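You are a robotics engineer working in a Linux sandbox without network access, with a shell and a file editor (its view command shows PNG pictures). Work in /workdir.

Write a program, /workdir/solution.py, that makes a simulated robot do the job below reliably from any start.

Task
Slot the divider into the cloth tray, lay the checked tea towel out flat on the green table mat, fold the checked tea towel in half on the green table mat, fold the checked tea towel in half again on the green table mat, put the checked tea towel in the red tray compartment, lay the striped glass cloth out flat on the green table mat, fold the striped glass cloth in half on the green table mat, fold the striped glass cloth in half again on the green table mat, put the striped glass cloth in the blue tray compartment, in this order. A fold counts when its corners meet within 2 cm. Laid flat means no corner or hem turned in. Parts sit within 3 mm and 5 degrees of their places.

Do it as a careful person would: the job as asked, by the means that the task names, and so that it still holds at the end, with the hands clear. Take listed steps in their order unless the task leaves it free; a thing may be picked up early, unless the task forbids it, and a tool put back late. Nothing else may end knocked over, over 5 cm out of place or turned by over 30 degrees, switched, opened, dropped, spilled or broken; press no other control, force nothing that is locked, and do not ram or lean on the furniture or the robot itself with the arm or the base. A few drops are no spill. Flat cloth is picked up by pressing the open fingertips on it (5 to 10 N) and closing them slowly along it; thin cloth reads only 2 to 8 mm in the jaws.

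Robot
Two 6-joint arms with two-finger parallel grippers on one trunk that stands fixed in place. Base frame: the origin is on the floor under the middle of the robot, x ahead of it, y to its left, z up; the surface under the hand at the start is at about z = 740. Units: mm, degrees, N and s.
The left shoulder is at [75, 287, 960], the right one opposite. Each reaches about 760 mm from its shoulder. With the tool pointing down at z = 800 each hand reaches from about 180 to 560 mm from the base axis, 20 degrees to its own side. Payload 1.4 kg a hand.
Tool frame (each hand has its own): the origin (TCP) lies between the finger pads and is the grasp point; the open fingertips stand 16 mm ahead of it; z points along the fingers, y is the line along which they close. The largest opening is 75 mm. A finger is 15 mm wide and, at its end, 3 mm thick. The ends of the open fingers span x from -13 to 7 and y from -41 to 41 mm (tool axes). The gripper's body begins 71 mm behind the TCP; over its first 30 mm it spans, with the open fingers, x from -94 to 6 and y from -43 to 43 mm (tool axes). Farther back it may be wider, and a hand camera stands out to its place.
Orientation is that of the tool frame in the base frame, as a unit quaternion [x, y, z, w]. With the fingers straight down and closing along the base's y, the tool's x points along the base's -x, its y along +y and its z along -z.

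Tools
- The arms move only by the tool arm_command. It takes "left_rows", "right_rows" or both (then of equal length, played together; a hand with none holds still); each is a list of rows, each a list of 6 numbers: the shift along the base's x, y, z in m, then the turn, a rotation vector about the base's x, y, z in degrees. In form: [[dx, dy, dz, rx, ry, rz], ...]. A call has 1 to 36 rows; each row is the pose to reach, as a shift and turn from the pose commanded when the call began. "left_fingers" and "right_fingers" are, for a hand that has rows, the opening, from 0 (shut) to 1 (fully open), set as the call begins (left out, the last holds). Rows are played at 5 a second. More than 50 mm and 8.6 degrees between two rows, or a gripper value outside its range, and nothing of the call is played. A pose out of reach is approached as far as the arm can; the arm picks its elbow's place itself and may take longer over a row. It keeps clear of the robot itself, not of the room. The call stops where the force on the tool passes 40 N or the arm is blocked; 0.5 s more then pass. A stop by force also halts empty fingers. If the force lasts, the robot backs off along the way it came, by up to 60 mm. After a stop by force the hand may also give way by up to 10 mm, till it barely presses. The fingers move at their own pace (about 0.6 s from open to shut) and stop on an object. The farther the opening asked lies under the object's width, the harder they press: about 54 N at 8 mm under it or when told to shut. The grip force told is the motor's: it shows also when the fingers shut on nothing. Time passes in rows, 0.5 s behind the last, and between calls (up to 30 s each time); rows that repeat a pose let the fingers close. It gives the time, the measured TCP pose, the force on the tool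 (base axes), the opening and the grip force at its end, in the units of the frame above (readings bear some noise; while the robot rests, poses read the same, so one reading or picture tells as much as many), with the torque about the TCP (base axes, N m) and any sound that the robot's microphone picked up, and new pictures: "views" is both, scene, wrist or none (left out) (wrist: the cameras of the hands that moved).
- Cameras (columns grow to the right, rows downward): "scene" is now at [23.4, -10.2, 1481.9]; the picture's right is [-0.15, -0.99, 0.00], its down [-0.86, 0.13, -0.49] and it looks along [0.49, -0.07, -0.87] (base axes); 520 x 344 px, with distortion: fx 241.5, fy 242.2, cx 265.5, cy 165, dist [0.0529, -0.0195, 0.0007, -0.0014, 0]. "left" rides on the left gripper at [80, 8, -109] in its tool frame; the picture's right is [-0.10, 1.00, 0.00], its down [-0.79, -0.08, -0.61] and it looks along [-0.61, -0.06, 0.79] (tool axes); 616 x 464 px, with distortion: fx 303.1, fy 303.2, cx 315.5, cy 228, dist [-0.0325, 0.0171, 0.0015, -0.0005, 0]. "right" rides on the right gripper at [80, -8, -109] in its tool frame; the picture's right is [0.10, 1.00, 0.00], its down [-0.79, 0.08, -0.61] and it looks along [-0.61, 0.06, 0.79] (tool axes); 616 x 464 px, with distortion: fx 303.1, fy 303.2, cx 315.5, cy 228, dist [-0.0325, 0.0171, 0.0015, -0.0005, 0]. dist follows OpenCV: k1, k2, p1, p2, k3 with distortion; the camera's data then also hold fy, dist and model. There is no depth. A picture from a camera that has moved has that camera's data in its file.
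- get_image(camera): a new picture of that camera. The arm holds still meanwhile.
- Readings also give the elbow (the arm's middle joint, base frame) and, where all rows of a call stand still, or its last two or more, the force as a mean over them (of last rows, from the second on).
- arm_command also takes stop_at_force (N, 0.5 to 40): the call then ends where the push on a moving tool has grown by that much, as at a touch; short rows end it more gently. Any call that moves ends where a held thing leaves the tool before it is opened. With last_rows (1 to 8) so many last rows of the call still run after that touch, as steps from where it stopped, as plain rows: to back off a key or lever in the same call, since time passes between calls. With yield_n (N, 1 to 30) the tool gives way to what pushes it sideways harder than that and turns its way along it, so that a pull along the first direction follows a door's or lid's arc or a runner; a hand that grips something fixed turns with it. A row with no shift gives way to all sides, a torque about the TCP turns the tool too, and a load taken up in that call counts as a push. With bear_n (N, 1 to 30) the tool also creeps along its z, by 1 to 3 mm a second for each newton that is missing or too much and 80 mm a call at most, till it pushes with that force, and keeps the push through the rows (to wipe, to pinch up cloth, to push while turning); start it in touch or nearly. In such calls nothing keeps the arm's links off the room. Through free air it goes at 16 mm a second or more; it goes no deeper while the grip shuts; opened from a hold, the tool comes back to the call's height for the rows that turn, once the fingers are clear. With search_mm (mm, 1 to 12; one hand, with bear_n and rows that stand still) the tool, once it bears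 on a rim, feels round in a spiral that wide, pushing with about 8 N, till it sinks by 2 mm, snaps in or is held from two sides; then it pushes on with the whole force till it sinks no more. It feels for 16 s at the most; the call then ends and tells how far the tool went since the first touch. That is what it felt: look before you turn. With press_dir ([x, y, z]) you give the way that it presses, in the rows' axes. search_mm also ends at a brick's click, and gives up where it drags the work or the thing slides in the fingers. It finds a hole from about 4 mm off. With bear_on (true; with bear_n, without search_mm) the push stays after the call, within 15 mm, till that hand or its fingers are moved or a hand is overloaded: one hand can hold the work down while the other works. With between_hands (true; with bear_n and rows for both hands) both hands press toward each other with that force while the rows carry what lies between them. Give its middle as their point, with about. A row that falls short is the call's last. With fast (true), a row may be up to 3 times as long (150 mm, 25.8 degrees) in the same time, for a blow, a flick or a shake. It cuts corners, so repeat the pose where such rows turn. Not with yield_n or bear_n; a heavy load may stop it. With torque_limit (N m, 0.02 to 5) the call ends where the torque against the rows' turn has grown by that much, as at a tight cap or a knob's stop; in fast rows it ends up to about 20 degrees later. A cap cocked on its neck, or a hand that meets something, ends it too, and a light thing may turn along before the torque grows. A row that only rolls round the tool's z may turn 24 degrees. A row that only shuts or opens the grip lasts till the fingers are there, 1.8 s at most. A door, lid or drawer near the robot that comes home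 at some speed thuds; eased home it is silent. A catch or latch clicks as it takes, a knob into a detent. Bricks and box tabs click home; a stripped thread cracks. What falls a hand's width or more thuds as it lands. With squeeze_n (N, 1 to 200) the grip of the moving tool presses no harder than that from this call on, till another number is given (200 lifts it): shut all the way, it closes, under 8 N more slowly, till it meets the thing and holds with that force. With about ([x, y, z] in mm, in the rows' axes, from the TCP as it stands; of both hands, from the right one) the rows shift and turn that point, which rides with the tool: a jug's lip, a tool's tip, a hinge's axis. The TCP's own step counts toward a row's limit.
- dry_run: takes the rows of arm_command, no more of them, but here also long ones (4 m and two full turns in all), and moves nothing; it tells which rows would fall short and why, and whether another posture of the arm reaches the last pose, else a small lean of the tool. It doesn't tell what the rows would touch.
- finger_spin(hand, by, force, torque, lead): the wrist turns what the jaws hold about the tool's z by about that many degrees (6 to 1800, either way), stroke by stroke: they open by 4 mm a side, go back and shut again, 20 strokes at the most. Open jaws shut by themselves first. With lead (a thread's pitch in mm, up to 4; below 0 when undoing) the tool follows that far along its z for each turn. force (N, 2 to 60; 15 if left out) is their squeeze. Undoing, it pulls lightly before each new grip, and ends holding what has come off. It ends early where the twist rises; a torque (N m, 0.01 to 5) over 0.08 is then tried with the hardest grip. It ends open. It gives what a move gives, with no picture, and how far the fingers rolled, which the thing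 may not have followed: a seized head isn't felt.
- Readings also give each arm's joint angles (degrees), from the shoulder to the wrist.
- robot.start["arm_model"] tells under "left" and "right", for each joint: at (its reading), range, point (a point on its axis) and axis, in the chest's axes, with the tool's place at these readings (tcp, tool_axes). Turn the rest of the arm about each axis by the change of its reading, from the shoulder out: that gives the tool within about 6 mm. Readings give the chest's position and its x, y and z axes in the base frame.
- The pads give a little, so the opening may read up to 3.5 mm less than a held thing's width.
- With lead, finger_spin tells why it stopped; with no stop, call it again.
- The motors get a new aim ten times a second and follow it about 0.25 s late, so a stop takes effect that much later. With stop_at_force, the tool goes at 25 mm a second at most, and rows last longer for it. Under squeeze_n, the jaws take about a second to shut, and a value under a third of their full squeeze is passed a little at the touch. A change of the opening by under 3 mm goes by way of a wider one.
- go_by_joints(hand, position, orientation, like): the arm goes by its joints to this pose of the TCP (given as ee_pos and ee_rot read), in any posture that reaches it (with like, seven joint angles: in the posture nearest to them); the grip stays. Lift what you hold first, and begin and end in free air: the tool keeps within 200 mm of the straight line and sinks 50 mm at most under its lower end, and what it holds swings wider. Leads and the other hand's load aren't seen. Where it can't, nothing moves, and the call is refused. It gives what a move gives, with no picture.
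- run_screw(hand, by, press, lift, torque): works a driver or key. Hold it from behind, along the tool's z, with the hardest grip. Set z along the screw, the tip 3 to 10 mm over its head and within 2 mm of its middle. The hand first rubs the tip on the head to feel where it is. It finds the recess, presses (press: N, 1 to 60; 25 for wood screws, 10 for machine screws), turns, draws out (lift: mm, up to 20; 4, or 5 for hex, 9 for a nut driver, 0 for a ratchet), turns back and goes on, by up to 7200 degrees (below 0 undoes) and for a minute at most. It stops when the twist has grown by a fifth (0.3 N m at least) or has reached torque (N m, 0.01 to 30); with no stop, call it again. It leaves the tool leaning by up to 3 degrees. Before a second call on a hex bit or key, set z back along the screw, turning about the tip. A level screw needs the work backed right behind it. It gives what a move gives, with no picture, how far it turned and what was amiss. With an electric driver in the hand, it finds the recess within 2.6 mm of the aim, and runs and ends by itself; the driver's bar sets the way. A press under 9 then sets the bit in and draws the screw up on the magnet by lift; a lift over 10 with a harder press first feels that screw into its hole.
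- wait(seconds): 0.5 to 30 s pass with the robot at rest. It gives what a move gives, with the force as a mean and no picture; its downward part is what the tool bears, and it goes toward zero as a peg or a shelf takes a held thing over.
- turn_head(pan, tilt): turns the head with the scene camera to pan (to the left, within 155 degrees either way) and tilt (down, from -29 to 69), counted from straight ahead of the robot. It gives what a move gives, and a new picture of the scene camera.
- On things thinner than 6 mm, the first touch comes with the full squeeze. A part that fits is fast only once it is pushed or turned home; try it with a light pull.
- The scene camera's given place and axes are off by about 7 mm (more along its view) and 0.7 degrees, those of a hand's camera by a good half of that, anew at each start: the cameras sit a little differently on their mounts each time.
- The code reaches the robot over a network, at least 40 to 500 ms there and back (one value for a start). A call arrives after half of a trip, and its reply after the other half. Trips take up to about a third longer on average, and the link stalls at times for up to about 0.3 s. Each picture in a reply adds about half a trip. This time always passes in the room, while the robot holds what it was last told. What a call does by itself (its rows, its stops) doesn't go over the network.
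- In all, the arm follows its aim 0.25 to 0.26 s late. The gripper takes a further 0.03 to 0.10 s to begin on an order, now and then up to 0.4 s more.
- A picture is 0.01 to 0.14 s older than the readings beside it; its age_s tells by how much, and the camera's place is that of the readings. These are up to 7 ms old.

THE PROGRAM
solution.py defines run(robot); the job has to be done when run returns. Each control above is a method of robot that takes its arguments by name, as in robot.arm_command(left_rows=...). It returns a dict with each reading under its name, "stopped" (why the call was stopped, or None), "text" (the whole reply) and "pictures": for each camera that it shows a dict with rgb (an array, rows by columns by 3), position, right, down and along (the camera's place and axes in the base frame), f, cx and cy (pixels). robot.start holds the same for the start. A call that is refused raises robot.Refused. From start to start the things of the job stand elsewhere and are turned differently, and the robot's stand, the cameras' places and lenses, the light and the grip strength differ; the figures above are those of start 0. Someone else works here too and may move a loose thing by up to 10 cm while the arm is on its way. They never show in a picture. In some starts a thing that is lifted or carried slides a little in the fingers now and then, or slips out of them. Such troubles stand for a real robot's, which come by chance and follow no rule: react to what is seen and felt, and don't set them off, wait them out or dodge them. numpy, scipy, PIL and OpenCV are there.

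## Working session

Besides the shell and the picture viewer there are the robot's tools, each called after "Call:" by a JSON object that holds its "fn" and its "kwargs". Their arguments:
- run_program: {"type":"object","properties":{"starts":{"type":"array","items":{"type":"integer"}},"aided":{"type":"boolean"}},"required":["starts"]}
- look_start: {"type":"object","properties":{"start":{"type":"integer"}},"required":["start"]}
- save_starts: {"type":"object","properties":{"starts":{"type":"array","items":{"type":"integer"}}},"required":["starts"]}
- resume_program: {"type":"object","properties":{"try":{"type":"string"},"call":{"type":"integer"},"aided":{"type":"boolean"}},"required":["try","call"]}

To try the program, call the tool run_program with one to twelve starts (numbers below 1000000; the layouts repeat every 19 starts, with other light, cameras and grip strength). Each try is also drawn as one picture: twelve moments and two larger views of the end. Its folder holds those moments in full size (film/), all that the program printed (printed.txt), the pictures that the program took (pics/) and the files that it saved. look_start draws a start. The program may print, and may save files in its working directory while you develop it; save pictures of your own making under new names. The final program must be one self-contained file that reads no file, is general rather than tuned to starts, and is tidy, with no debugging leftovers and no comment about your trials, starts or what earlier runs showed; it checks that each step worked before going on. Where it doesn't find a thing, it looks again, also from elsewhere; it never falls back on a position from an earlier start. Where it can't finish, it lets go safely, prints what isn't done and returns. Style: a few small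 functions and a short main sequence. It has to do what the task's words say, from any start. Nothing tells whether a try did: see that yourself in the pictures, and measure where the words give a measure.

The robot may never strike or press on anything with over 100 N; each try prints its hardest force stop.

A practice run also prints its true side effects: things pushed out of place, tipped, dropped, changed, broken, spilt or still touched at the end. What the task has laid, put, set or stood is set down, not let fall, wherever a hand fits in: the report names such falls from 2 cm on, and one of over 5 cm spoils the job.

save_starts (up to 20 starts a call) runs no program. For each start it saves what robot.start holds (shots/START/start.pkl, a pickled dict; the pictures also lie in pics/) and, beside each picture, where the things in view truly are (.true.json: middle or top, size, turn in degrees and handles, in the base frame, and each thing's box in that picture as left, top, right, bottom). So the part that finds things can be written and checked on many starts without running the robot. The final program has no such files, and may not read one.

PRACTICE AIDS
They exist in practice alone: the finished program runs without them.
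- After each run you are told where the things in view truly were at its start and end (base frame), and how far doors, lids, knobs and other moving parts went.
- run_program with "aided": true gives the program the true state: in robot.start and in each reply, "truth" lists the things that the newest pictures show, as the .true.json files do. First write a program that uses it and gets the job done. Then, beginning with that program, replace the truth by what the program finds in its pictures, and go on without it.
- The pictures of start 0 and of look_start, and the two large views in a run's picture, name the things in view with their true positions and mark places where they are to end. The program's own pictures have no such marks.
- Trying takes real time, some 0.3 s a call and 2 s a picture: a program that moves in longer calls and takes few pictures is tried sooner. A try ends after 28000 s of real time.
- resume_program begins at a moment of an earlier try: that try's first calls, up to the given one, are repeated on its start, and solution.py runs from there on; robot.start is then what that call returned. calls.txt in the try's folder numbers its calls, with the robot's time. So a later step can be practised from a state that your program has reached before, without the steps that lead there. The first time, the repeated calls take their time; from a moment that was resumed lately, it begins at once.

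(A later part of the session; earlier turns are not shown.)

View /workdir/v.png

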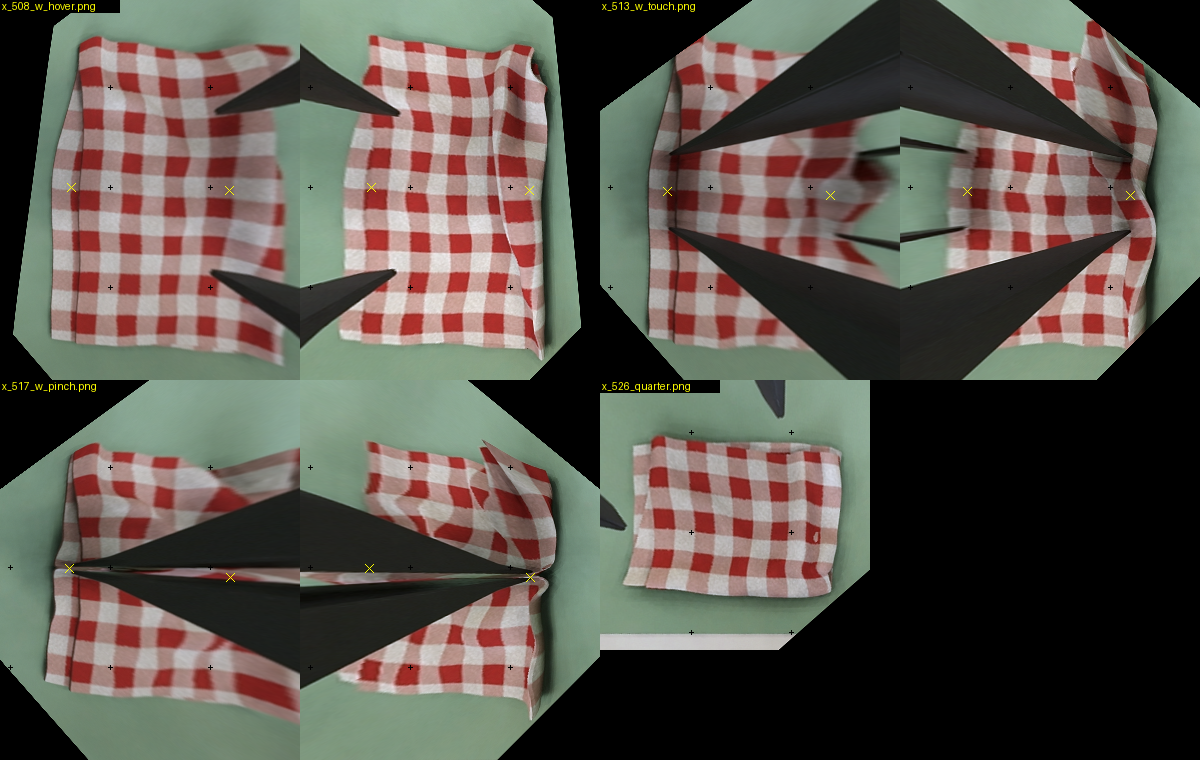

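```bash
cd /workdir; ls dev; wc -l dev/p*.py dev/exp.py dev/e16.py dev/e17.py; cat dev/p1_core.py
```

```text
__pycache__
build.py
cal1.py
cal2.py
cal3.py
cal4.py
cal5.py
cal6.py
cal7.py
clr.py
dbg.py
e1.py
e10.py
e11.py
e12.py
e13.py
e14.py
e15.py
e16.py
e17.py
e2.py
e3.py
e4.py
e5.py
e6.py
e7.py
e8.py
e9.py
exp.py
full.py
kin.py
last.sh
lib0.py
lock
mont.py
off.py
p1_core.py
p2_divider.py
p3_cloth.py
p4_fold.py
p5_job.py
rows.py
wtop.py
  533 dev/p1_core.py
  228 dev/p2_divider.py
   84 dev/p3_cloth.py
  160 dev/p4_fold.py
   53 dev/p5_job.py
   70 dev/exp.py
   50 dev/e16.py
   22 dev/e17.py
 1200 total
import re

import cv2
import numpy as np
from scipy import ndimage as ndi
from scipy.optimize import least_squares
from scipy.spatial.transform import Rotation

# Lengths are mm and angles degrees. The frame is the base frame as the head camera sees the mat in it.
TABLE_Z, MAT_Z = 740.0, 741.0
MAT_SIZE = (560.0, 440.0)
TIP = np.array([7.0, 0.0, 16.0])                    # between the fingertips' points, in tool axes
TIP_EDGES = np.array([[7.2, -39, 16], [7.2, 39, 16]])  # what a hand camera sees as the open fingers' points
JOINT_STIFFNESS = np.array([80.0, 80, 80, 10, 10, 10])  # N m per radian
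WHITE = 190.0                                       # the table's grey level in a balanced picture
UP = np.array([0.0, 0.0, 1.0])


class Trouble(Exception):
    """A step that could not be done."""


class Mishap(Exception):
    """A move or grasp that went wrong, after which the step may be tried again."""


# ---------------------------------------------------------------- geometry

def turn(vector):
    """Rotation matrix of a rotation vector in degrees."""
    return cv2.Rodrigues(np.radians(np.asarray(vector, float)))[0]


def turn_vector(matrix):
    return Rotation.from_matrix(matrix).as_rotvec(degrees=True)


def unit(vector):
    return np.asarray(vector, float) / (np.linalg.norm(vector) + 1e-9)


def heading(vector):
    return float(np.degrees(np.arctan2(vector[1], vector[0])))


def towards(angle):
    return np.array([np.cos(np.radians(angle)), np.sin(np.radians(angle))])


def left_of(vector):
    return np.array([-vector[1], vector[0]])


def wrap(angle, period=360.0):
    return (angle + period / 2) % period - period / 2


def at(xy, z):
    return np.array([xy[0], xy[1], z], float)


def facing(yaw, lean=0.0):
    """Fingers down and closing across `yaw`, their tips swung towards `yaw` by `lean`."""
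    return turn([0, 0, yaw]) @ turn([0, -lean, 0]) @ np.diag([-1.0, 1.0, -1.0])


def between(a, b, share):
    return a[0] + (b[0] - a[0]) * share, turn(turn_vector(b[1] @ a[1].T) * share) @ a[1]


def steps_between(a, b, shift, angle):
    return 1 + int(max(np.linalg.norm(b[0] - a[0]) / shift, np.linalg.norm(turn_vector(b[1] @ a[1].T)) / angle))


def rectangle(centre, yaw, size):
    """Corners, anticlockwise from the far right one."""
    along, across = towards(yaw) * size[0] / 2, towards(yaw + 90) * size[1] / 2
    return np.array([centre[:2] + a * along + b * across for a, b in ((1, -1), (1, 1), (-1, 1), (-1, -1))])


def within(corners, places, margin=0.0):
    """Which places lie within an anticlockwise polygon."""
    return np.all([(places - a) @ left_of(unit(b - a)) > margin for a, b in zip(corners, np.roll(corners, -1, 0))], 0)


# ---------------------------------------------------------------- pictures

class View:
    """A picture with its camera; `white` is the colour that this camera gives the table."""

    def __init__(self, picture, white=WHITE):
        self.rgb = np.clip(np.asarray(picture["rgb"]) * (WHITE / white), 0, 255).astype(np.uint8)
        self.place = np.array(picture["position"], float)
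        self.axes = Rotation.from_matrix(np.array([picture[k] for k in ("right", "down", "along")]).T).as_matrix()
        self.lens = np.array([[picture["f"], 0, picture["cx"]],
                              [0, picture.get("fy", picture["f"]), picture["cy"]], [0, 0, 1.0]])
        self.dist = np.array(picture.get("dist", np.zeros(5)), float)

    def rays(self, pixels):
        pixels = np.asarray(pixels, float).reshape(-1, 1, 2)
        flat = (cv2.undistortPoints(pixels, self.lens, self.dist) if len(pixels) else pixels).reshape(-1, 2)
        return np.c_[flat, np.ones(len(flat))]

    def ground(self, pixels, z):
        """Where the pixels' rays meet the level z."""
        rays = self.rays(pixels) @ self.axes.T
        return (self.place + rays * ((z - self.place[2]) / np.minimum(rays[:, 2:], -1e-3)))[:, :2]

    def pixels(self, points):
        local = (np.asarray(points, float).reshape(-1, 3) - self.place) @ self.axes
        x, y = np.clip(local[:, :2] / np.maximum(local[:, 2:], 1.0), -1.6, 1.6).T
        k1, k2, p1, p2, k3 = self.dist
        r2 = x * x + y * y
        radial = 1 + r2 * (k1 + r2 * (k2 + r2 * k3))
        bent = np.c_[x * radial + 2 * p1 * x * y + p2 * (r2 + 2 * x * x), y * radial + p1 * (r2 + 2 * y * y) + 2 * p2 * x * y]
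        return bent * np.diag(self.lens)[:2] + self.lens[:2, 2]


class Plan:
    """A picture redrawn as a map of the table."""

    def __init__(self, view, z=MAT_Z + 2, step=2.0, box=(230, 890, -300, 520)):
        self.origin, self.step = np.array([box[0], box[2]], float), step
        self.places = np.stack(np.meshgrid(np.arange(*box[:2], step), np.arange(*box[2:], step), indexing="ij"), -1)
        pixels = view.pixels(np.c_[self.places.reshape(-1, 2), np.full(self.places[..., 0].size, z)])
        self.pixels = pixels.reshape(self.places.shape).astype(np.float32)
        self.seen = ((self.pixels > 1) & (self.pixels < np.array(view.rgb.shape[1::-1]) - 2)).all(2)
        self.rgb = self.redraw(view.rgb)

    def redraw(self, image):
        return cv2.remap(image, self.pixels, None, cv2.INTER_CUBIC)

    def border(self, mask):
        contours, _ = cv2.findContours(mask.astype(np.uint8), cv2.RETR_EXTERNAL, cv2.CHAIN_APPROX_NONE)
        return self.origin + self.step * max(contours, key=cv2.contourArea)[:, 0, ::-1]


def remounted(place, axes, shift):
    """A camera pose moved by six numbers in its own axes."""
    return place + axes @ shift[:3], axes @ turn(shift[3:6])


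def blobs(mask, least):
    labels, count = ndi.label(mask)
    return np.isin(labels, 1 + np.flatnonzero(np.bincount(labels.ravel(), minlength=count + 1)[1:] >= least))


def is_green(rgb):
    r, g, b = cv2.GaussianBlur(rgb.astype(np.float32), (0, 0), 0.7).transpose(2, 0, 1)
    return (g - (r + b) / 2 > 0.11 * ((r + g + b) / 3 + 15)) & (g > 1.04 * r) & (g > 1.04 * b)


def dyed(rgb, colour, depth=1.35):
    r, g, b = cv2.GaussianBlur(rgb.astype(np.float32), (0, 0), 0.7).transpose(2, 0, 1) + 8
    return (r > depth * g) & (g < 1.35 * b) if colour == "red" else (b > 1.25 * r) & (b > 1.1 * g)


def outline(rgb, mask, reach=4.0):
    """The mask's border to a fraction of a pixel, its outward normals, and the colours inside and outside."""
    gy, gx = np.gradient(cv2.GaussianBlur(mask.astype(np.float32), (0, 0), 2.0))
    v, u = np.nonzero(mask & ~ndi.binary_erosion(mask, border_value=1))
    normals = -np.c_[gx[v, u], gy[v, u]]
    normals /= np.linalg.norm(normals, axis=1, keepdims=True) + 1e-9
    steps = np.arange(-reach + 0.5, reach + 0.6, 0.5)
    line = np.c_[u, v][:, None] + normals[:, None] * steps[:, None]
    colours = np.stack([ndi.map_coordinates(rgb[..., c].astype(np.float32), [line[..., 1], line[..., 0]], order=1)
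                        for c in range(3)], -1)
    inner, outer = colours[:, :3].mean(1), colours[:, -3:].mean(1)
    change = inner - outer
    share = ((colours - outer[:, None]) * change[:, None]).sum(2) / ((change ** 2).sum(1, keepdims=True) + 1e-6)
    points = np.c_[u, v] + normals * (steps[0] - 0.25 + 0.5 * np.clip(share, 0, 1).sum(1))[:, None]
    keep = (line.min((1, 2)) > 1) & (line.max(1) < np.array(mask.shape[::-1]) - 2).all(1)
    return points[keep], normals[keep], inner[keep], outer[keep]


def straight_run(points, tolerance):
    """Which of the points lie on their best line."""
    pairs = np.random.default_rng(0).integers(len(points), size=(120, 2))
    steps = points[pairs[:, 1]] - points[pairs[:, 0]]
    lengths = np.linalg.norm(steps, axis=1, keepdims=True)
    normals = steps[:, ::-1] * [-1, 1] / (lengths + 1e-12)
    near = (np.abs(((points - points[pairs[:, :1]]) * normals[:, None]).sum(2)) < tolerance) & (lengths > 0)
    return near[near.sum(1).argmax()]


def side_lines(view, points, normals, z, yaw, least=40):
    """Sorts border pixels to the sides of a level rectangle; gives (side, ray) for two points of each side."""
    if len(points) < least:
        return []
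    ground = view.ground(points, z)
    outward = (view.ground(points + normals[:, ::-1] * [1, -1], z) - ground)[:, ::-1] * [1, -1]
    outward *= np.sign((outward * (view.ground(points + normals, z) - ground)).sum(1, keepdims=True))
    sides = np.round((np.degrees(np.arctan2(outward[:, 1], outward[:, 0])) - yaw) / 90).astype(int) % 4
    found = []
    for side in range(4):
        flat = view.rays(points)[sides == side, :2]
        if len(flat) >= least and len(flat := flat[straight_run(flat, 0.8 / view.lens[0, 0])]) >= least:
            _, spread, axes = np.linalg.svd(flat - flat.mean(0), full_matrices=False)
            found += [(side, np.r_[flat.mean(0) + end * axes[0] * spread[0] / len(flat) ** 0.5, 1]) for end in (-1, 1)]
    return found


def line_errors(place, axes, lines, corners, z):
    """How far, in about pixels, the sighted sides lie from those of a level rectangle."""
    if not lines:
        return np.zeros(0)
    sides, rays = np.array([side for side, _ in lines]), np.array([ray for _, ray in lines])
    corners = np.c_[corners, np.full(4, z)] - place
    planes = np.cross(corners[sides], corners[(sides + 1) % 4]) @ axes
    return 300 * (planes * rays).sum(1) / np.hypot(planes[:, 0], planes[:, 1])


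def mat_border(view):
    """Where the mat meets the bare table: pixels, outward normals and the table's colours."""
    points, normals, inner, outer = outline(view.rgb, blobs(ndi.binary_opening(is_green(view.rgb), iterations=2), 600))
    table = (outer.min(1) > 0.9 * inner[:, 1]) & (np.ptp(outer, axis=1) < 0.33 * outer.max(1))
    return points[table], normals[table], outer[table]


def mat_lines(view, yaw):
    return side_lines(view, *mat_border(view)[:2], MAT_Z, yaw)


def table_colour(pictures):
    """The colour that a camera gives the table: roughly that of its bright pixels, then that beside the mat."""
    colours = np.vstack([np.asarray(picture["rgb"], float)[::4, ::4].reshape(-1, 3) for picture in pictures])
    low, high = np.percentile(colours.min(1), [85, 97])
    rough = np.median(colours[(colours.min(1) >= low) & (colours.min(1) <= high)], axis=0)
    beside = np.vstack([mat_border(View(picture, rough))[2] for picture in pictures])
    return rough / WHITE * np.percentile(beside, 60, axis=0) if len(beside) > 50 else rough


def finger_points(rgb, guesses):
    """The points of the two dark fingers near the guessed pixels."""
    found = []
    for u, v in guesses.astype(int):
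        patch = cv2.resize(rgb[v - 35:v + 35, u - 35:u + 35, 1].astype(np.float32), None, fx=4, fy=4,
                           interpolation=cv2.INTER_CUBIC)
        labels, _ = ndi.label(patch < (np.percentile(patch, 4) + np.median(patch)) / 2)
        if not labels[-1].any():
            return None
        rows, columns = np.nonzero(labels == np.bincount(labels[-1][labels[-1] > 0]).argmax())
        point = rows < rows.min() + 12
        found.append([u - 35.4 + columns[point].mean() / 4, v - 37.4 + rows[point].mean() / 4])
    return np.array(found)


# ---------------------------------------------------------------- arms

class Arm:
    """Kinematics of one arm, and the gap between its readings and where it truly is."""

    JOINTS = [0, 1, 3, 4, 5, 6]
    # Joint offsets, sag of joints 2 to 4, shift of the foot, shift and turn of the camera: expected value and spread.
    USUAL = np.array([0, 0, 0, 0, 0, 0, 0.04, 0.08, 0.25, 0, 0, 0, 0, 0, 0, 0, 0, 0])
    SPREAD = np.array([1, 1, 1, 3, 2.5, 3.5, 0.02, 0.04, 0.15, 14, 12, 4, 4, 4, 8, 0.4, 0.4, 0.4])

    def __init__(self, side, start):
        model, chest = start["arm_model"][side], np.array(start["chest position"])
        self.side, self.sign = side, 1 if side == "left" else -1
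        self.zero, self.limits = np.array(model["at"])[self.JOINTS], np.array(model["range"])[self.JOINTS]
        self.axes = np.array([unit(model["axis"][j]) for j in self.JOINTS])
        self.points, self.tcp = np.array(model["point"])[self.JOINTS] + chest, model["tcp"] + chest
        self.tool = Rotation.from_matrix(np.array(model["tool_axes"]).T).as_matrix()
        self.errors = self.USUAL.copy()
        self.read(start)
        self.told = self.reading       # the commanded pose, in the readings' terms
        self.aim = self.pose           # the true pose that it stands for
        self.push, self.adrift = 0.0, False
        camera = View(start["pictures"][side])
        self.mount = self.reading[1].T @ (camera.place - self.reading[0]), self.reading[1].T @ camera.axes

    def read(self, reply):
        self.reading = (np.array(reply[self.side + "_ee_pos"], float),
                        Rotation.from_quat(reply[self.side + "_ee_rot"]).as_matrix())
        self.joints = np.array(reply[self.side + "_joint angles"], float)[self.JOINTS]
        self.force, self.width = np.array(reply[self.side + "_contact_force"]), reply[self.side + "_width"]

    def chain(self, joints):
        """Tool place and axes, and each joint's point and axis."""
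        axes, shift, points, pins = np.eye(3), np.zeros(3), [], []
        for point, axis, angle in zip(self.points, self.axes, joints - self.zero):
            points.append(axes @ point + shift)
            pins.append(axes @ axis)
            step = turn(axis * angle)
            shift, axes = shift + axes @ (point - step @ point), axes @ step
        return axes @ self.tcp + shift, axes @ self.tool, np.array(points), np.array(pins)

    def bearing(self, place):
        return heading(place[:2] - self.points[0, :2])

    def solve(self, place, axes):
        """Joint angles for a pose, and whether they reach it with room to spare."""
        joints = np.array([self.bearing(place) * self.axes[0, 2], 30, 80, 50, 90, 0])
        joints[5] = wrap(heading(axes[:, 1]) - 90 - self.bearing(place)) * np.sign(self.chain(joints)[3][5, 2])
        for _ in range(25):
            here, tool, points, pins = self.chain(joints)
            miss = np.r_[place - here, 200 * cv2.Rodrigues(axes @ tool.T)[0].ravel()]
            if np.linalg.norm(miss) < 0.2:
                return joints, joints[2] > 22
            slopes = np.vstack([np.cross(pins, here - points).T, 200 * pins.T])
            step = np.degrees(np.linalg.solve(slopes.T @ slopes + 25 * np.eye(6), slopes.T @ miss))
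            joints = np.clip(joints + step * min(1, 25 / np.abs(step).max()), self.limits[:, 0] + 3, self.limits[:, 1] - 3)
        return joints, False

    def gap(self, joints, errors=None):
        """The turn and shift that take read places to true ones in this posture."""
        errors = self.errors if errors is None else errors
        place, axes, points, pins = self.chain(joints)
        weights = [(1.5, (points[1] + points[2]) / 2), (1.0, (points[2] + points[3]) / 2),
                   (0.5, points[4]), (0.4, points[5]), (0.6, points[5] + 40 * axes[:, 2])]
        bent = joints + errors[:6]
        for j in (1, 2, 3):
            moment = sum(mass * (centre - points[j]) for mass, centre in weights[j - 1:])
            bent[j] += errors[5 + j] * 0.00981 * (pins[j, 1] * moment[0] - pins[j, 0] * moment[1])
        true_place, true_axes, _, _ = self.chain(bent)
        rotation = true_axes @ axes.T
        return rotation, true_place + errors[9:12] - rotation @ place

    @property
    def pose(self):
        """Where the tool truly is."""
        rotation, shift = self.gap(self.joints)
        return rotation @ self.reading[0] + shift, rotation @ self.reading[1]

    def command(self, place, axes, push=0.0):
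        """The pose to tell for a true pose; `push` (N) preloads the soft joints straight down."""
        told = place, axes
        for _ in range(2):
            joints, reached = self.solve(*told)
            rotation, shift = self.gap(joints)
            told = rotation.T @ (place - shift), rotation.T @ axes
        if push:
            here, tool, points, pins = self.chain(joints)
            torques = np.cross(pins, here - points) @ (-push * UP) / 1000
            there, sprung, _, _ = self.chain(joints + np.degrees(torques / JOINT_STIFFNESS))
            told = told[0] + there - here, sprung @ tool.T @ told[1]
        return told

    def reaches(self, place, axes):
        return self.solve(*self.command(place, axes))[1]

    def leaned(self, place, axes):
        """The axes, with the fingers swung away from the shoulder as far as the place needs."""
        pivot = np.r_[towards(self.bearing(place) - 90), 0]
        return next((tried for lean in range(0, 72, 4) if self.reaches(place, tried := turn(lean * pivot) @ axes)), axes)

    def camera(self, view, joints, errors=None):
        rotation, shift = self.gap(joints, errors)
        errors = self.errors if errors is None else errors
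        return remounted(rotation @ view.place + shift, rotation @ view.axes, errors[12:])

    def calibrate(self, sightings, mat):
        """Fits the errors to (view, joints, mat lines) sightings and to the fingers in them; gives the misfit."""
        view = sightings[0][0]
        local = (TIP_EDGES - self.mount[0]) @ self.mount[1]
        steady = np.percentile([s[0].rgb for s in sightings], 75, axis=0)
        seen = finger_points(steady, view.pixels(view.place + local @ view.axes.T))
        if seen is None:
            return np.inf

        def misfit(scaled):
            errors = self.USUAL + scaled * self.SPREAD
            tips = (local - errors[12:15]) @ turn(errors[15:])
            return np.concatenate([line_errors(*self.camera(v, q, errors), lines, mat, MAT_Z) for v, q, lines in sightings]
                                  + [600 * (tips / tips[:, 2:] - view.rays(seen))[:, :2].ravel(), scaled])

        fit = least_squares(misfit, least_squares(misfit, np.zeros(18), max_nfev=8).x, loss="soft_l1", f_scale=2, max_nfev=12)
        self.errors = self.USUAL + fit.x * self.SPREAD
        return np.median(np.abs(fit.fun[:-22]))


class Rig:
    """The robot with its calibration: takes and gives true poses."""

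    def __init__(self, robot):
        self.robot = robot
        self.left, self.right = self.arms = Arm("left", robot.start), Arm("right", robot.start)
        self.head_shift, self.whites = np.zeros(6), {}
        self.mat = None

    def take(self, reply):
        for arm in self.arms:
            arm.read(reply)
        return reply

    def look(self, arm=None):
        """A new picture from a hand, or from the head."""
        name = arm.side if arm else "scene"
        view = View(self.robot.get_image(camera=name)["pictures"][name], self.whites[name])
        view.place, view.axes = arm.camera(view, arm.joints) if arm else remounted(view.place, view.axes, self.head_shift)
        DBG.view(self, name, view)  #DBG
        return view

    def rows(self, paths, speed):
        """Commanded poses, five a second, along straight legs that all the given hands finish together."""
        rows, ends = {arm: [arm.told] for arm in paths}, {}
        legs = {arm: [(*arm.aim, arm.push)] + [(*pose, 0.0)[:3] for pose in path] for arm, path in paths.items()}
        for k in range(1, max(map(len, legs.values()))):
            spans = {arm: (leg[k - 1], leg[k]) for arm, leg in legs.items() if k < len(leg)}
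            pieces = max(steps_between(a, b, 90, 32) for a, b in spans.values())
            for share in np.arange(1, pieces + 1) / pieces:
                goals = {arm: rows[arm][-1] for arm in paths}
                for arm, (a, b) in spans.items():
                    place, axes = between(a, b, share)
                    ends[arm] = place, arm.leaned(place, axes), a[2] + (b[2] - a[2]) * share
                    goals[arm] = arm.command(*ends[arm])
                count = max(steps_between(rows[arm][-1], goals[arm], min(speed / 5, 48), 8) for arm in paths)
                for arm in paths:
                    rows[arm] += [between(rows[arm][-1], goals[arm], s / count) for s in range(1, count + 1)]
        return rows, ends

    def play(self, paths, speed=200.0, hold=0, fingers=None, **options):
        """Plays {arm: [(place, axes[, push]), ...]} together. Gives None, or why the robot stopped."""
        rows, ends = self.rows(paths, speed)
        rows = {arm: poses[1:] + poses[-1:] * hold for arm, poses in rows.items()}
        for first in range(0, max(map(len, rows.values())), 36):
            call = {arm.side + "_fingers": float(np.clip(mm / 75, 0, 1)) for arm, mm in (fingers or {}).items()}
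            for arm, poses in rows.items():
                call[arm.side + "_rows"] = [np.r_[(p - arm.told[0]) / 1000, turn_vector(a @ arm.told[1].T)].tolist()
                                            for p, a in poses[first:first + 36]]
            reply = self.take(self.robot.arm_command(**call, **options))
            short = max(map(float, re.findall(r"short by ([\d.]+) mm", reply["text"])), default=0.0)
            stop = reply["stopped"] or ("out of reach" if short > 8 else None)
            for arm, poses in rows.items():
                arm.told = poses[first:first + 36][-1]
                if stop:
                    arm.told, arm.aim, arm.push = arm.reading, arm.pose, 0.0
                elif arm in ends:
                    arm.aim, arm.push = ends[arm][:2], ends[arm][2]
                arm.adrift |= bool(stop) or "short by" in reply["text"]
            DBG.moved(self, paths, reply)  #DBG
            if stop:
                return stop
        return None

    def move(self, paths, **options):
        if stop := self.play(paths, **options):
            raise Mishap(stop)

    def grip(self, fingers, squeeze=200, rows=1):
        """Sets {arm: opening} with the hands standing still."""
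        self.play({arm: [] for arm in fingers}, hold=rows, fingers=fingers, squeeze_n=squeeze)

    def jump(self, arm, place, axes):
        """Goes through free air by the joints, which also renews the commanded pose."""
        axes = arm.leaned(place, axes)
        told = arm.command(place, axes)
        try:
            reply = self.take(self.robot.go_by_joints(hand=arm.side, position=told[0].tolist(),
                                                      orientation=Rotation.from_matrix(told[1]).as_quat().tolist()))
        except self.robot.Refused:
            return self.play({arm: [(place, axes)]})
        arm.told, arm.aim = (arm.reading, arm.pose) if reply["stopped"] else (told, (place, axes))
        arm.push, arm.adrift = 0.0, bool(reply["stopped"])
        DBG.moved(self, [arm], reply)  #DBG
        return reply["stopped"]

    def park(self, arms=None, wide=False):
        """Takes the hands up and aside, out of the head's view of the mat (wide: of the whole table)."""
        paths = {}
        for arm in arms or self.arms:
            bearing = arm.sign * (55 if wide else 12)
            place = at(arm.points[0, :2] + 270 * towards(bearing), 960)
            rise = arm.aim[0] + UP * max(0.0, 850 - arm.aim[0][2])
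            paths[arm] = [(rise, arm.aim[1]), (place, facing(bearing))]
        self.play(paths, speed=240, hold=1)
        for arm in paths:
            if arm.adrift:
                self.jump(arm, *paths[arm][-1])


def find_mat(rig):
    """Finds the mat, and corrects the head camera's pose by it."""
    for pan, tilt in ((0, 58), (-8, 54), (8, 62)):
        picture = rig.take(rig.robot.turn_head(pan=pan, tilt=tilt))["pictures"]["scene"]
        rig.whites["scene"] = table_colour([picture])
        view = View(picture, rig.whites["scene"])
        rows, columns = np.nonzero(blobs(ndi.binary_opening(is_green(view.rgb), iterations=2), 3000))
        if len(rows) == 0:
            continue
        centre, _, angle = cv2.minAreaRect(view.ground(np.c_[columns, rows], MAT_Z).astype(np.float32))
        lines = mat_lines(view, wrap(angle, 90))
        if len(lines) < 8:
            continue

        def misfit(x):
            seen = line_errors(*remounted(view.place, view.axes, x[3:]), lines, rectangle(x, x[2], MAT_SIZE), MAT_Z)
            return np.r_[seen / 0.3, x[3:] / [7, 7, 14, 0.7, 0.7, 0.7]]

        fit = least_squares(misfit, np.r_[centre, wrap(angle, 90), np.zeros(6)])
        DBG.say("mat", fit.x, fit.fun[:8])  #DBG
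        if np.abs(fit.fun).max() < 6:
            rig.mat_centre, rig.mat_yaw, rig.head_shift = fit.x[:2], fit.x[2], fit.x[3:]
            rig.mat = rectangle(rig.mat_centre, rig.mat_yaw, MAT_SIZE)
            return
    raise Trouble("the green mat is not to be seen")


def calibrate(rig, arm):
    """Looks at the mat's edges from several poses to learn where the hand truly is."""
    poses = [(-320, 90, 930, -15, 0), (-290, -10, 900, -60, 0), (-250, 170, 860, -45, 0), (-240, -60, 840, 10, 0),
             (-130, 130, 870, -95, 0), (-40, 160, 850, -20, 22), (-70, 20, 880, -55, 30), (-250, 120, 1040, -30, 20)]
    pictures, postures = [], []
    for attempt in range(2):
        for ahead, aside, z, yaw, lean in poses:
            place = rig.mat_centre + ahead * towards(rig.mat_yaw) + arm.sign * aside * towards(rig.mat_yaw + 90)
            rig.jump(arm, at(place, z + 25 * attempt), facing(rig.mat_yaw + arm.sign * yaw, lean))
            rig.take(rig.robot.wait(seconds=0.5))
            pictures.append(rig.robot.get_image(camera=arm.side)["pictures"][arm.side])
            postures.append(arm.joints)
        rig.whites[arm.side] = table_colour(pictures)
        views = [View(picture, rig.whites[arm.side]) for picture in pictures]
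        sightings = [(view, joints, mat_lines(view, rig.mat_yaw)) for view, joints in zip(views, postures)]
        misfit = arm.calibrate(sightings, rig.mat)
        arm.aim = arm.pose
        DBG.say("cal", arm.side, misfit, arm.errors, [len(s[2]) // 2 for s in sightings])  #DBG
        if misfit < 2.5 and sum(len(s[2]) for s in sightings) >= 24:
            return
    raise Trouble(f"the {arm.side} hand cannot tell its place from the mat")


def search(rig, finder, name, arm):
    """What the finder makes of the head's picture, or else of the hand's from several places."""
    for place in (None, None, (250, 250, 1030), (330, 100, 1030), (250, 400, 1030)):
        if place:
            rig.play({arm: [(np.array(place) * [1.0, arm.sign, 1.0], facing(0, -8))]}, hold=2)
        found = finder(rig.look(arm if place else None))
        if found is not None:
            return found
        if not place:
            rig.park(wide=True)
    raise Trouble(f"the {name} is not to be seen")
```

```bash
cd /workdir; cat dev/p3_cloth.py dev/p4_fold.py
```

```text
# ---------------------------------------------------------------- seeing cloth

def closed(mask, radius):
    return ndi.distance_transform_edt(ndi.distance_transform_edt(~mask) <= radius) > radius


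def cloth_mask(plan, mat, colour):
    """The cloth of that colour: on the mat all that is not green, beside it what its pattern spans."""
    beside_tray = (plan.places - mat[0]) @ unit(mat[1] - mat[0]) > -30
    own = blobs(dyed(plan.rgb, colour) & beside_tray, 60 / plan.step ** 2)
    other = blobs(dyed(plan.rgb, "blue" if colour == "red" else "red") & beside_tray, 60 / plan.step ** 2)
    mask = closed(own, 24 / plan.step) | within(mat, plan.places, 4) & ~is_green(plan.rgb) & plan.seen
    if other.any():
        mask &= ndi.distance_transform_edt(~own) < ndi.distance_transform_edt(~other)
    labels, count = ndi.label(ndi.binary_opening(mask, iterations=2))
    votes = np.bincount(labels[own], minlength=count + 2)[1:]
    return ndi.binary_fill_holes(labels == 1 + votes.argmax()) if votes.max() * plan.step ** 2 > 1500 else None


def four_corners(border):
    """The widest quadrangle within a border, anticlockwise, with blurred corners sharpened."""
    hull = cv2.convexHull(border.astype(np.float32))[:, 0].astype(float)
    cross = hull[:, None, 0] * hull[:, 1] - hull[:, None, 1] * hull[:, 0]
    areas = cross[:, :, None] + cross[None] + cross.T[:, None]
    i, j = np.unravel_index(np.ptp(areas, axis=2).argmax(), cross.shape)
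    corners = hull[[i, areas[i, j].argmin(), j, areas[i, j].argmax()]]
    sharp = corners.copy()
    for k, corner in enumerate(corners):
        distances, lines = np.linalg.norm(border - corner, axis=1), []
        sides = [unit(corners[(k + turn_by) % 4] - corner) for turn_by in (-1, 1)]
        for side, other in (sides, sides[::-1]):
            run = border[(distances > 10) & (distances < 45) & ((border - corner) @ (side - other) > 0)]
            if len(run) > 5:
                normal = np.linalg.svd(run - run.mean(0))[2][1]
                lines.append(np.r_[normal, normal @ run.mean(0)])
        if len(lines) == 2:
            meeting = np.linalg.lstsq(np.array(lines)[:, :2], np.array(lines)[:, 2], rcond=None)[0]
            if np.linalg.norm(meeting - corner) < 8:
                sharp[k] = meeting
    return sharp


def matched(corners, goal):
    """The corners in the order of the goal's."""
    return max((np.roll(corners, k, 0) for k in range(4)), key=lambda c: ((c - c.mean(0)) * (goal - goal.mean(0))).sum())


def yaw_of(corners):
    return heading(corners[0] + corners[1] - corners[2] - corners[3] - left_of(corners[1] + corners[2] - corners[0] - corners[3]))


def sides_of(corners):
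    """Lengths of the far, left, near and right sides."""
    return np.linalg.norm(np.roll(corners, -1, 0) - corners, axis=1)


class Shape:
    """A cloth's outline on the table; its corners run anticlockwise from the far right one."""

    def __init__(self, plan, mask, mat):
        self.border, self.area = plan.border(mask), mask.sum() * plan.step ** 2
        self.middle, self.on_mat = plan.places[mask].mean(0), within(mat, plan.places[mask]).mean()
        self.corners = matched(four_corners(self.border), mat)

    def depths(self, points):
        """How far the points lie inside the outline."""
        return np.array([cv2.pointPolygonTest(self.border.astype(np.float32), tuple(map(float, p)), True) for p in points])

    def fit(self, size):
        """The rectangle of that size that hugs the outline best, and by how much each side falls short of it."""
        def outside(pose):
            local = (self.border[::3] - pose[:2]) @ np.array([towards(pose[2]), towards(pose[2] + 90)]).T
            return (np.abs(local) - np.divide(size, 2)).max(1)

        pose = least_squares(lambda x: np.where((d := outside(x)) > 0, d, -3 * np.log1p(np.abs(d) / 3)),
                             np.r_[self.corners.mean(0), yaw_of(self.corners)], diff_step=None, x_scale=[1, 1, 0.3]).x
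        corners = rectangle(pose, pose[2], size)
        return corners, np.array([-self.depths(np.linspace(corners[k], corners[(k + 1) % 4], 25)) for k in range(4)])

    def span(self, a, b):
        """Where the line through two points leaves the cloth."""
        along = unit(b - a)
        reach = ((self.border - a) @ along)[np.abs((self.border - a) @ left_of(along)) < 10]
        return a + along * (reach.min() + 2), a + along * (reach.max() - 2)
# ---------------------------------------------------------------- handling cloth

FAR, NEAR = [1, 0], [2, 3]                          # pairs of corners, the left one first


def tip(xy, height, axes, push=0.0):
    """A pose given by its fingertips and their height over the mat."""
    return at(xy, MAT_Z + height) - axes @ TIP, axes, push


def stance(arm, xy, yaw=None, lean=0):
    """The most upright axes, from that lean on, with both fingertips level that reach a spot on the table."""
    for tried in range(lean, 48, 3):
        axes = facing(arm.bearing(xy) if yaw is None else yaw, tried)
        if arm.reaches(*tip(xy, 0, axes)[:2]):
            return axes
    raise Mishap("a spot on the cloth is out of reach")


def rolled(arm, axes, angle):
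    """The axes with the wrist swung to its own side, away from the other arm."""
    return turn([-arm.sign * angle, 0, 0]) @ axes


def touch(rig, spots, opening, push, roll=0):
    """Sets the open fingertips of {arm: (xy, axes)} on the cloth."""
    rig.move({arm: [tip(xy, 75, rolled(arm, axes, roll)), tip(xy, 25, axes)] for arm, (xy, axes) in spots.items()},
             fingers=dict.fromkeys(spots, opening), squeeze_n=200)
    rig.move({arm: [tip(xy, 8, axes)] for arm, (xy, axes) in spots.items()}, speed=50, hold=1)
    aims = {arm: xy + (arm.aim[0] - arm.pose[0])[:2] for arm, (xy, _) in spots.items()}
    rig.move({arm: [tip(aims[arm], 2, axes, push)] for arm, (_, axes) in spots.items()}, speed=50, hold=1)


def check_hold(arms):
    if any(arm.width < 0.45 for arm in arms):
        raise Mishap("the fingers hold no cloth")


def pinch(rig, spots, opening=50, roll=0, least=1.0):
    """Bunches the cloth between the fingers, at least so thick."""
    for push in (7, 10):
        touch(rig, spots, opening, push, roll)
        rig.grip(dict.fromkeys(spots, 0), squeeze=6, rows=8 if opening > 55 else 6)
        rig.grip(dict.fromkeys(spots, 0), squeeze=50)
        spots = {arm: spot for arm, spot in spots.items() if arm.width < least}
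        if not spots:
            return
        rig.grip(dict.fromkeys(spots, opening))
    raise Mishap("the fingers catch too little cloth")


def sweep_off(rig, ways):
    """Opens the fingers a little and draws them off the cloth, {arm: direction}, which lays the pinch flat."""
    rig.grip(dict.fromkeys(ways, 16))
    rig.move({arm: [(arm.aim[0] + at(35 * way, 1), arm.aim[1]), (arm.aim[0] + at(40 * way, 45), arm.aim[1])]
              for arm, way in ways.items()}, speed=60)


def inset(corners, k, depth):
    return corners[k] + depth * (unit(corners[(k + 1) % 4] - corners[k]) + unit(corners[k - 1] - corners[k]))


def fetch(rig, corners, goal):
    """Draws the cloth towards the goal by its leading corner, along its diagonal at the last."""
    k = ((goal - goal.mean(0)) @ (goal.mean(0) - corners.mean(0))).argmax()
    start, end = inset(corners, k, 22), inset(goal, k, 20)
    bend = np.array([start[0], end[1] + np.clip(start[1] - end[1], *np.multiply([-0.8, 0.8], abs(end[0] - start[0])))])
    way = np.vstack([np.linspace(start, bend, 5), np.linspace(bend, end, 7)[1:]])
    arm = rig.left if np.linalg.norm(start - rig.right.points[0, :2]) > 590 else rig.right
    way = [xy for xy in way if np.linalg.norm(xy - arm.points[0, :2]) < 620] or [start]
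    axes = stance(arm, start)
    pinch(rig, {arm: (start, axes)})
    rig.move({arm: [tip(start, 20, axes)] + [tip(xy, 25, axes) for xy in way] + [tip(way[-1], 4, axes)]}, speed=150, hold=1)
    rig.grip({arm: 40})


def stroke(rig, ways, push=4):
    """Slides the cloth under the fingertips, {arm: (from, to)}."""
    axes = {arm: stance(arm, max(way, key=lambda xy: np.linalg.norm(xy - arm.points[0, :2])), arm.bearing(way[0]))
            for arm, way in ways.items()}
    touch(rig, {arm: (way[0], axes[arm]) for arm, way in ways.items()}, 8, push)
    rig.move({arm: [tip(way[1], 0, axes[arm], push)] for arm, way in ways.items()}, speed=70, hold=1)
    rig.move({arm: [tip(way[1], 40, axes[arm])] for arm, way in ways.items()}, speed=100)


def smooth(rig, corners, goal):
    """Strokes the two corners that are the most amiss to their places."""
    amiss = goal - corners
    need = np.linalg.norm(amiss, axis=1) + (amiss * (goal - goal.mean(0))).sum(1) / 250
    pair = max((NEAR, FAR, [1, 3], [2, 0]), key=lambda pair: need[pair].sum())
    stroke(rig, {arm: (inset(corners, k, 14), inset(goal, k, 12) + unit(amiss[k]) * min(5, np.linalg.norm(amiss[k]) / 2))
                 for arm, k in zip(rig.arms, pair)})


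def hang(rig, corners, goal, pair):
    """Lifts the cloth clear by two neighbouring corners and trails it down flat; by the far ones, in over the table's edge."""
    ahead, depth = unit(goal[0] - goal[3]), np.linalg.norm(goal[0] - goal[3]) - 12
    spots, ends = {}, {}
    for arm, k, other in zip(rig.arms, pair, pair[::-1]):
        along = unit(corners[other] - corners[k])
        inward = left_of(along) * np.sign(left_of(along) @ (corners.mean(0) - corners[k]))
        spots[arm] = (xy := corners[k] + 28 * along + 13 * inward), stance(arm, xy, wrap(heading(inward), 180), 12)
        ends[arm] = (xy := goal[k] - 36 * arm.sign * left_of(ahead) - 12 * ahead), stance(arm, xy, heading(ahead), 12)

    def carry(*steps, **options):
        rig.move({arm: [tip(xy - back * ahead, height, axes if back < 0.5 * depth else facing(heading(ahead), 12))
                        for back, height in steps] for arm, (xy, axes) in ends.items()}, **options)
        check_hold(ends)

    pinch(rig, spots, 40)
    rig.move({arm: [raised(arm.aim, 60)] for arm in ends}, speed=100)
    if pair == FAR:
        carry((0.6 * depth, depth + 30), speed=170)
        carry((depth + 80, depth + 40), (depth + 80, depth - 70), (0.4 * depth, 50), (40, 25), (0, 20), speed=150, hold=1)
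    else:
        carry((-0.5 * depth, depth + 30), speed=170)
        carry((-depth - 30, depth + 20), (-depth, depth - 20), (-0.4 * depth, 50), (-40, 25), (0, 20), speed=150, hold=1)
    rig.move({arm: [tip(xy, 1, axes, 5)] for arm, (xy, axes) in ends.items()}, speed=50, hold=1)
    rig.move({arm: [tip(xy + 10 * arm.sign * left_of(ahead), 1, axes, 5)] for arm, (xy, axes) in ends.items()},
             speed=90, hold=3, fingers=dict.fromkeys(ends, 50), squeeze_n=200)


def lay_by_crease(rig, spots, drop, lay, rolls):
    """Lifts the pinched crease till both halves hang by `drop`, and lays them down trailing along `lay`."""
    middle, back = np.mean([xy for xy, _ in spots.values()], 0), -0.5 * drop

    def carry(*steps, **options):
        rig.move({arm: [tip(xy + ahead * lay + spread * unit(xy - middle), height, rolled(arm, axes, rolls[arm]))
                        for ahead, height, spread in steps] for arm, (xy, axes) in spots.items()}, **options)
        check_hold(spots)

    carry((0, 25, 0), (0, 50, 2), (0, drop + 22, 2), (back - 18, drop + 22, 2), speed=100, hold=3)
    DBG.shot(rig)  #DBG
    carry((back + 12, drop - 10, 2), (back + 0.78 * drop, 0.25 * drop, 2), (back + drop + 5, 10, 2), (back + drop + 20, 5, 0),
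          speed=80, hold=1)
    sweep_off(rig, dict.fromkeys(spots, lay))


def fold_sideways(rig, shape, size):
    """Folds along a crease that runs away from the robot; the far hand grips first and leans out of the way."""
    left, right, corners = rig.left, rig.right, shape.corners
    near, far = shape.span(corners[2:].mean(0), corners[:2].mean(0))
    along = unit(far - near)
    near, far = near + 24 * along, far - 24 * along
    spots = {right: (far, stance(right, far, heading(along), 30)), left: (near, stance(left, near, heading(along), 24))}
    pinch(rig, {right: spots[right]}, 44)
    rig.move({right: [tip(far, 5, spots[right][1]), tip(far, 8, rolled(right, spots[right][1], 30))]})
    pinch(rig, {left: spots[left]}, 44, roll=10)
    lay_by_crease(rig, spots, size[1] / 2 - 14, -left_of(along), {left: 15, right: 25})


def fold_crossways(rig, shape, size):
    """Folds the doubled cloth along a crease that runs across, with the hands facing each other."""
    ends = shape.span(shape.corners[1:3].mean(0), shape.corners[[0, 3]].mean(0))
    along = unit(ends[1] - ends[0])
    depth, lean = (24, 24) if size[1] > 180 else (18, 38)
    spots = {arm: (xy := end + arm.sign * depth * along, stance(arm, xy, heading(arm.sign * along), lean))
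             for arm, end in zip(rig.arms, ends)}
    pinch(rig, spots, 72, least=2.5)
    lay_by_crease(rig, spots, size[0] / 2 - 28, -left_of(along), dict.fromkeys(spots, 0))
```

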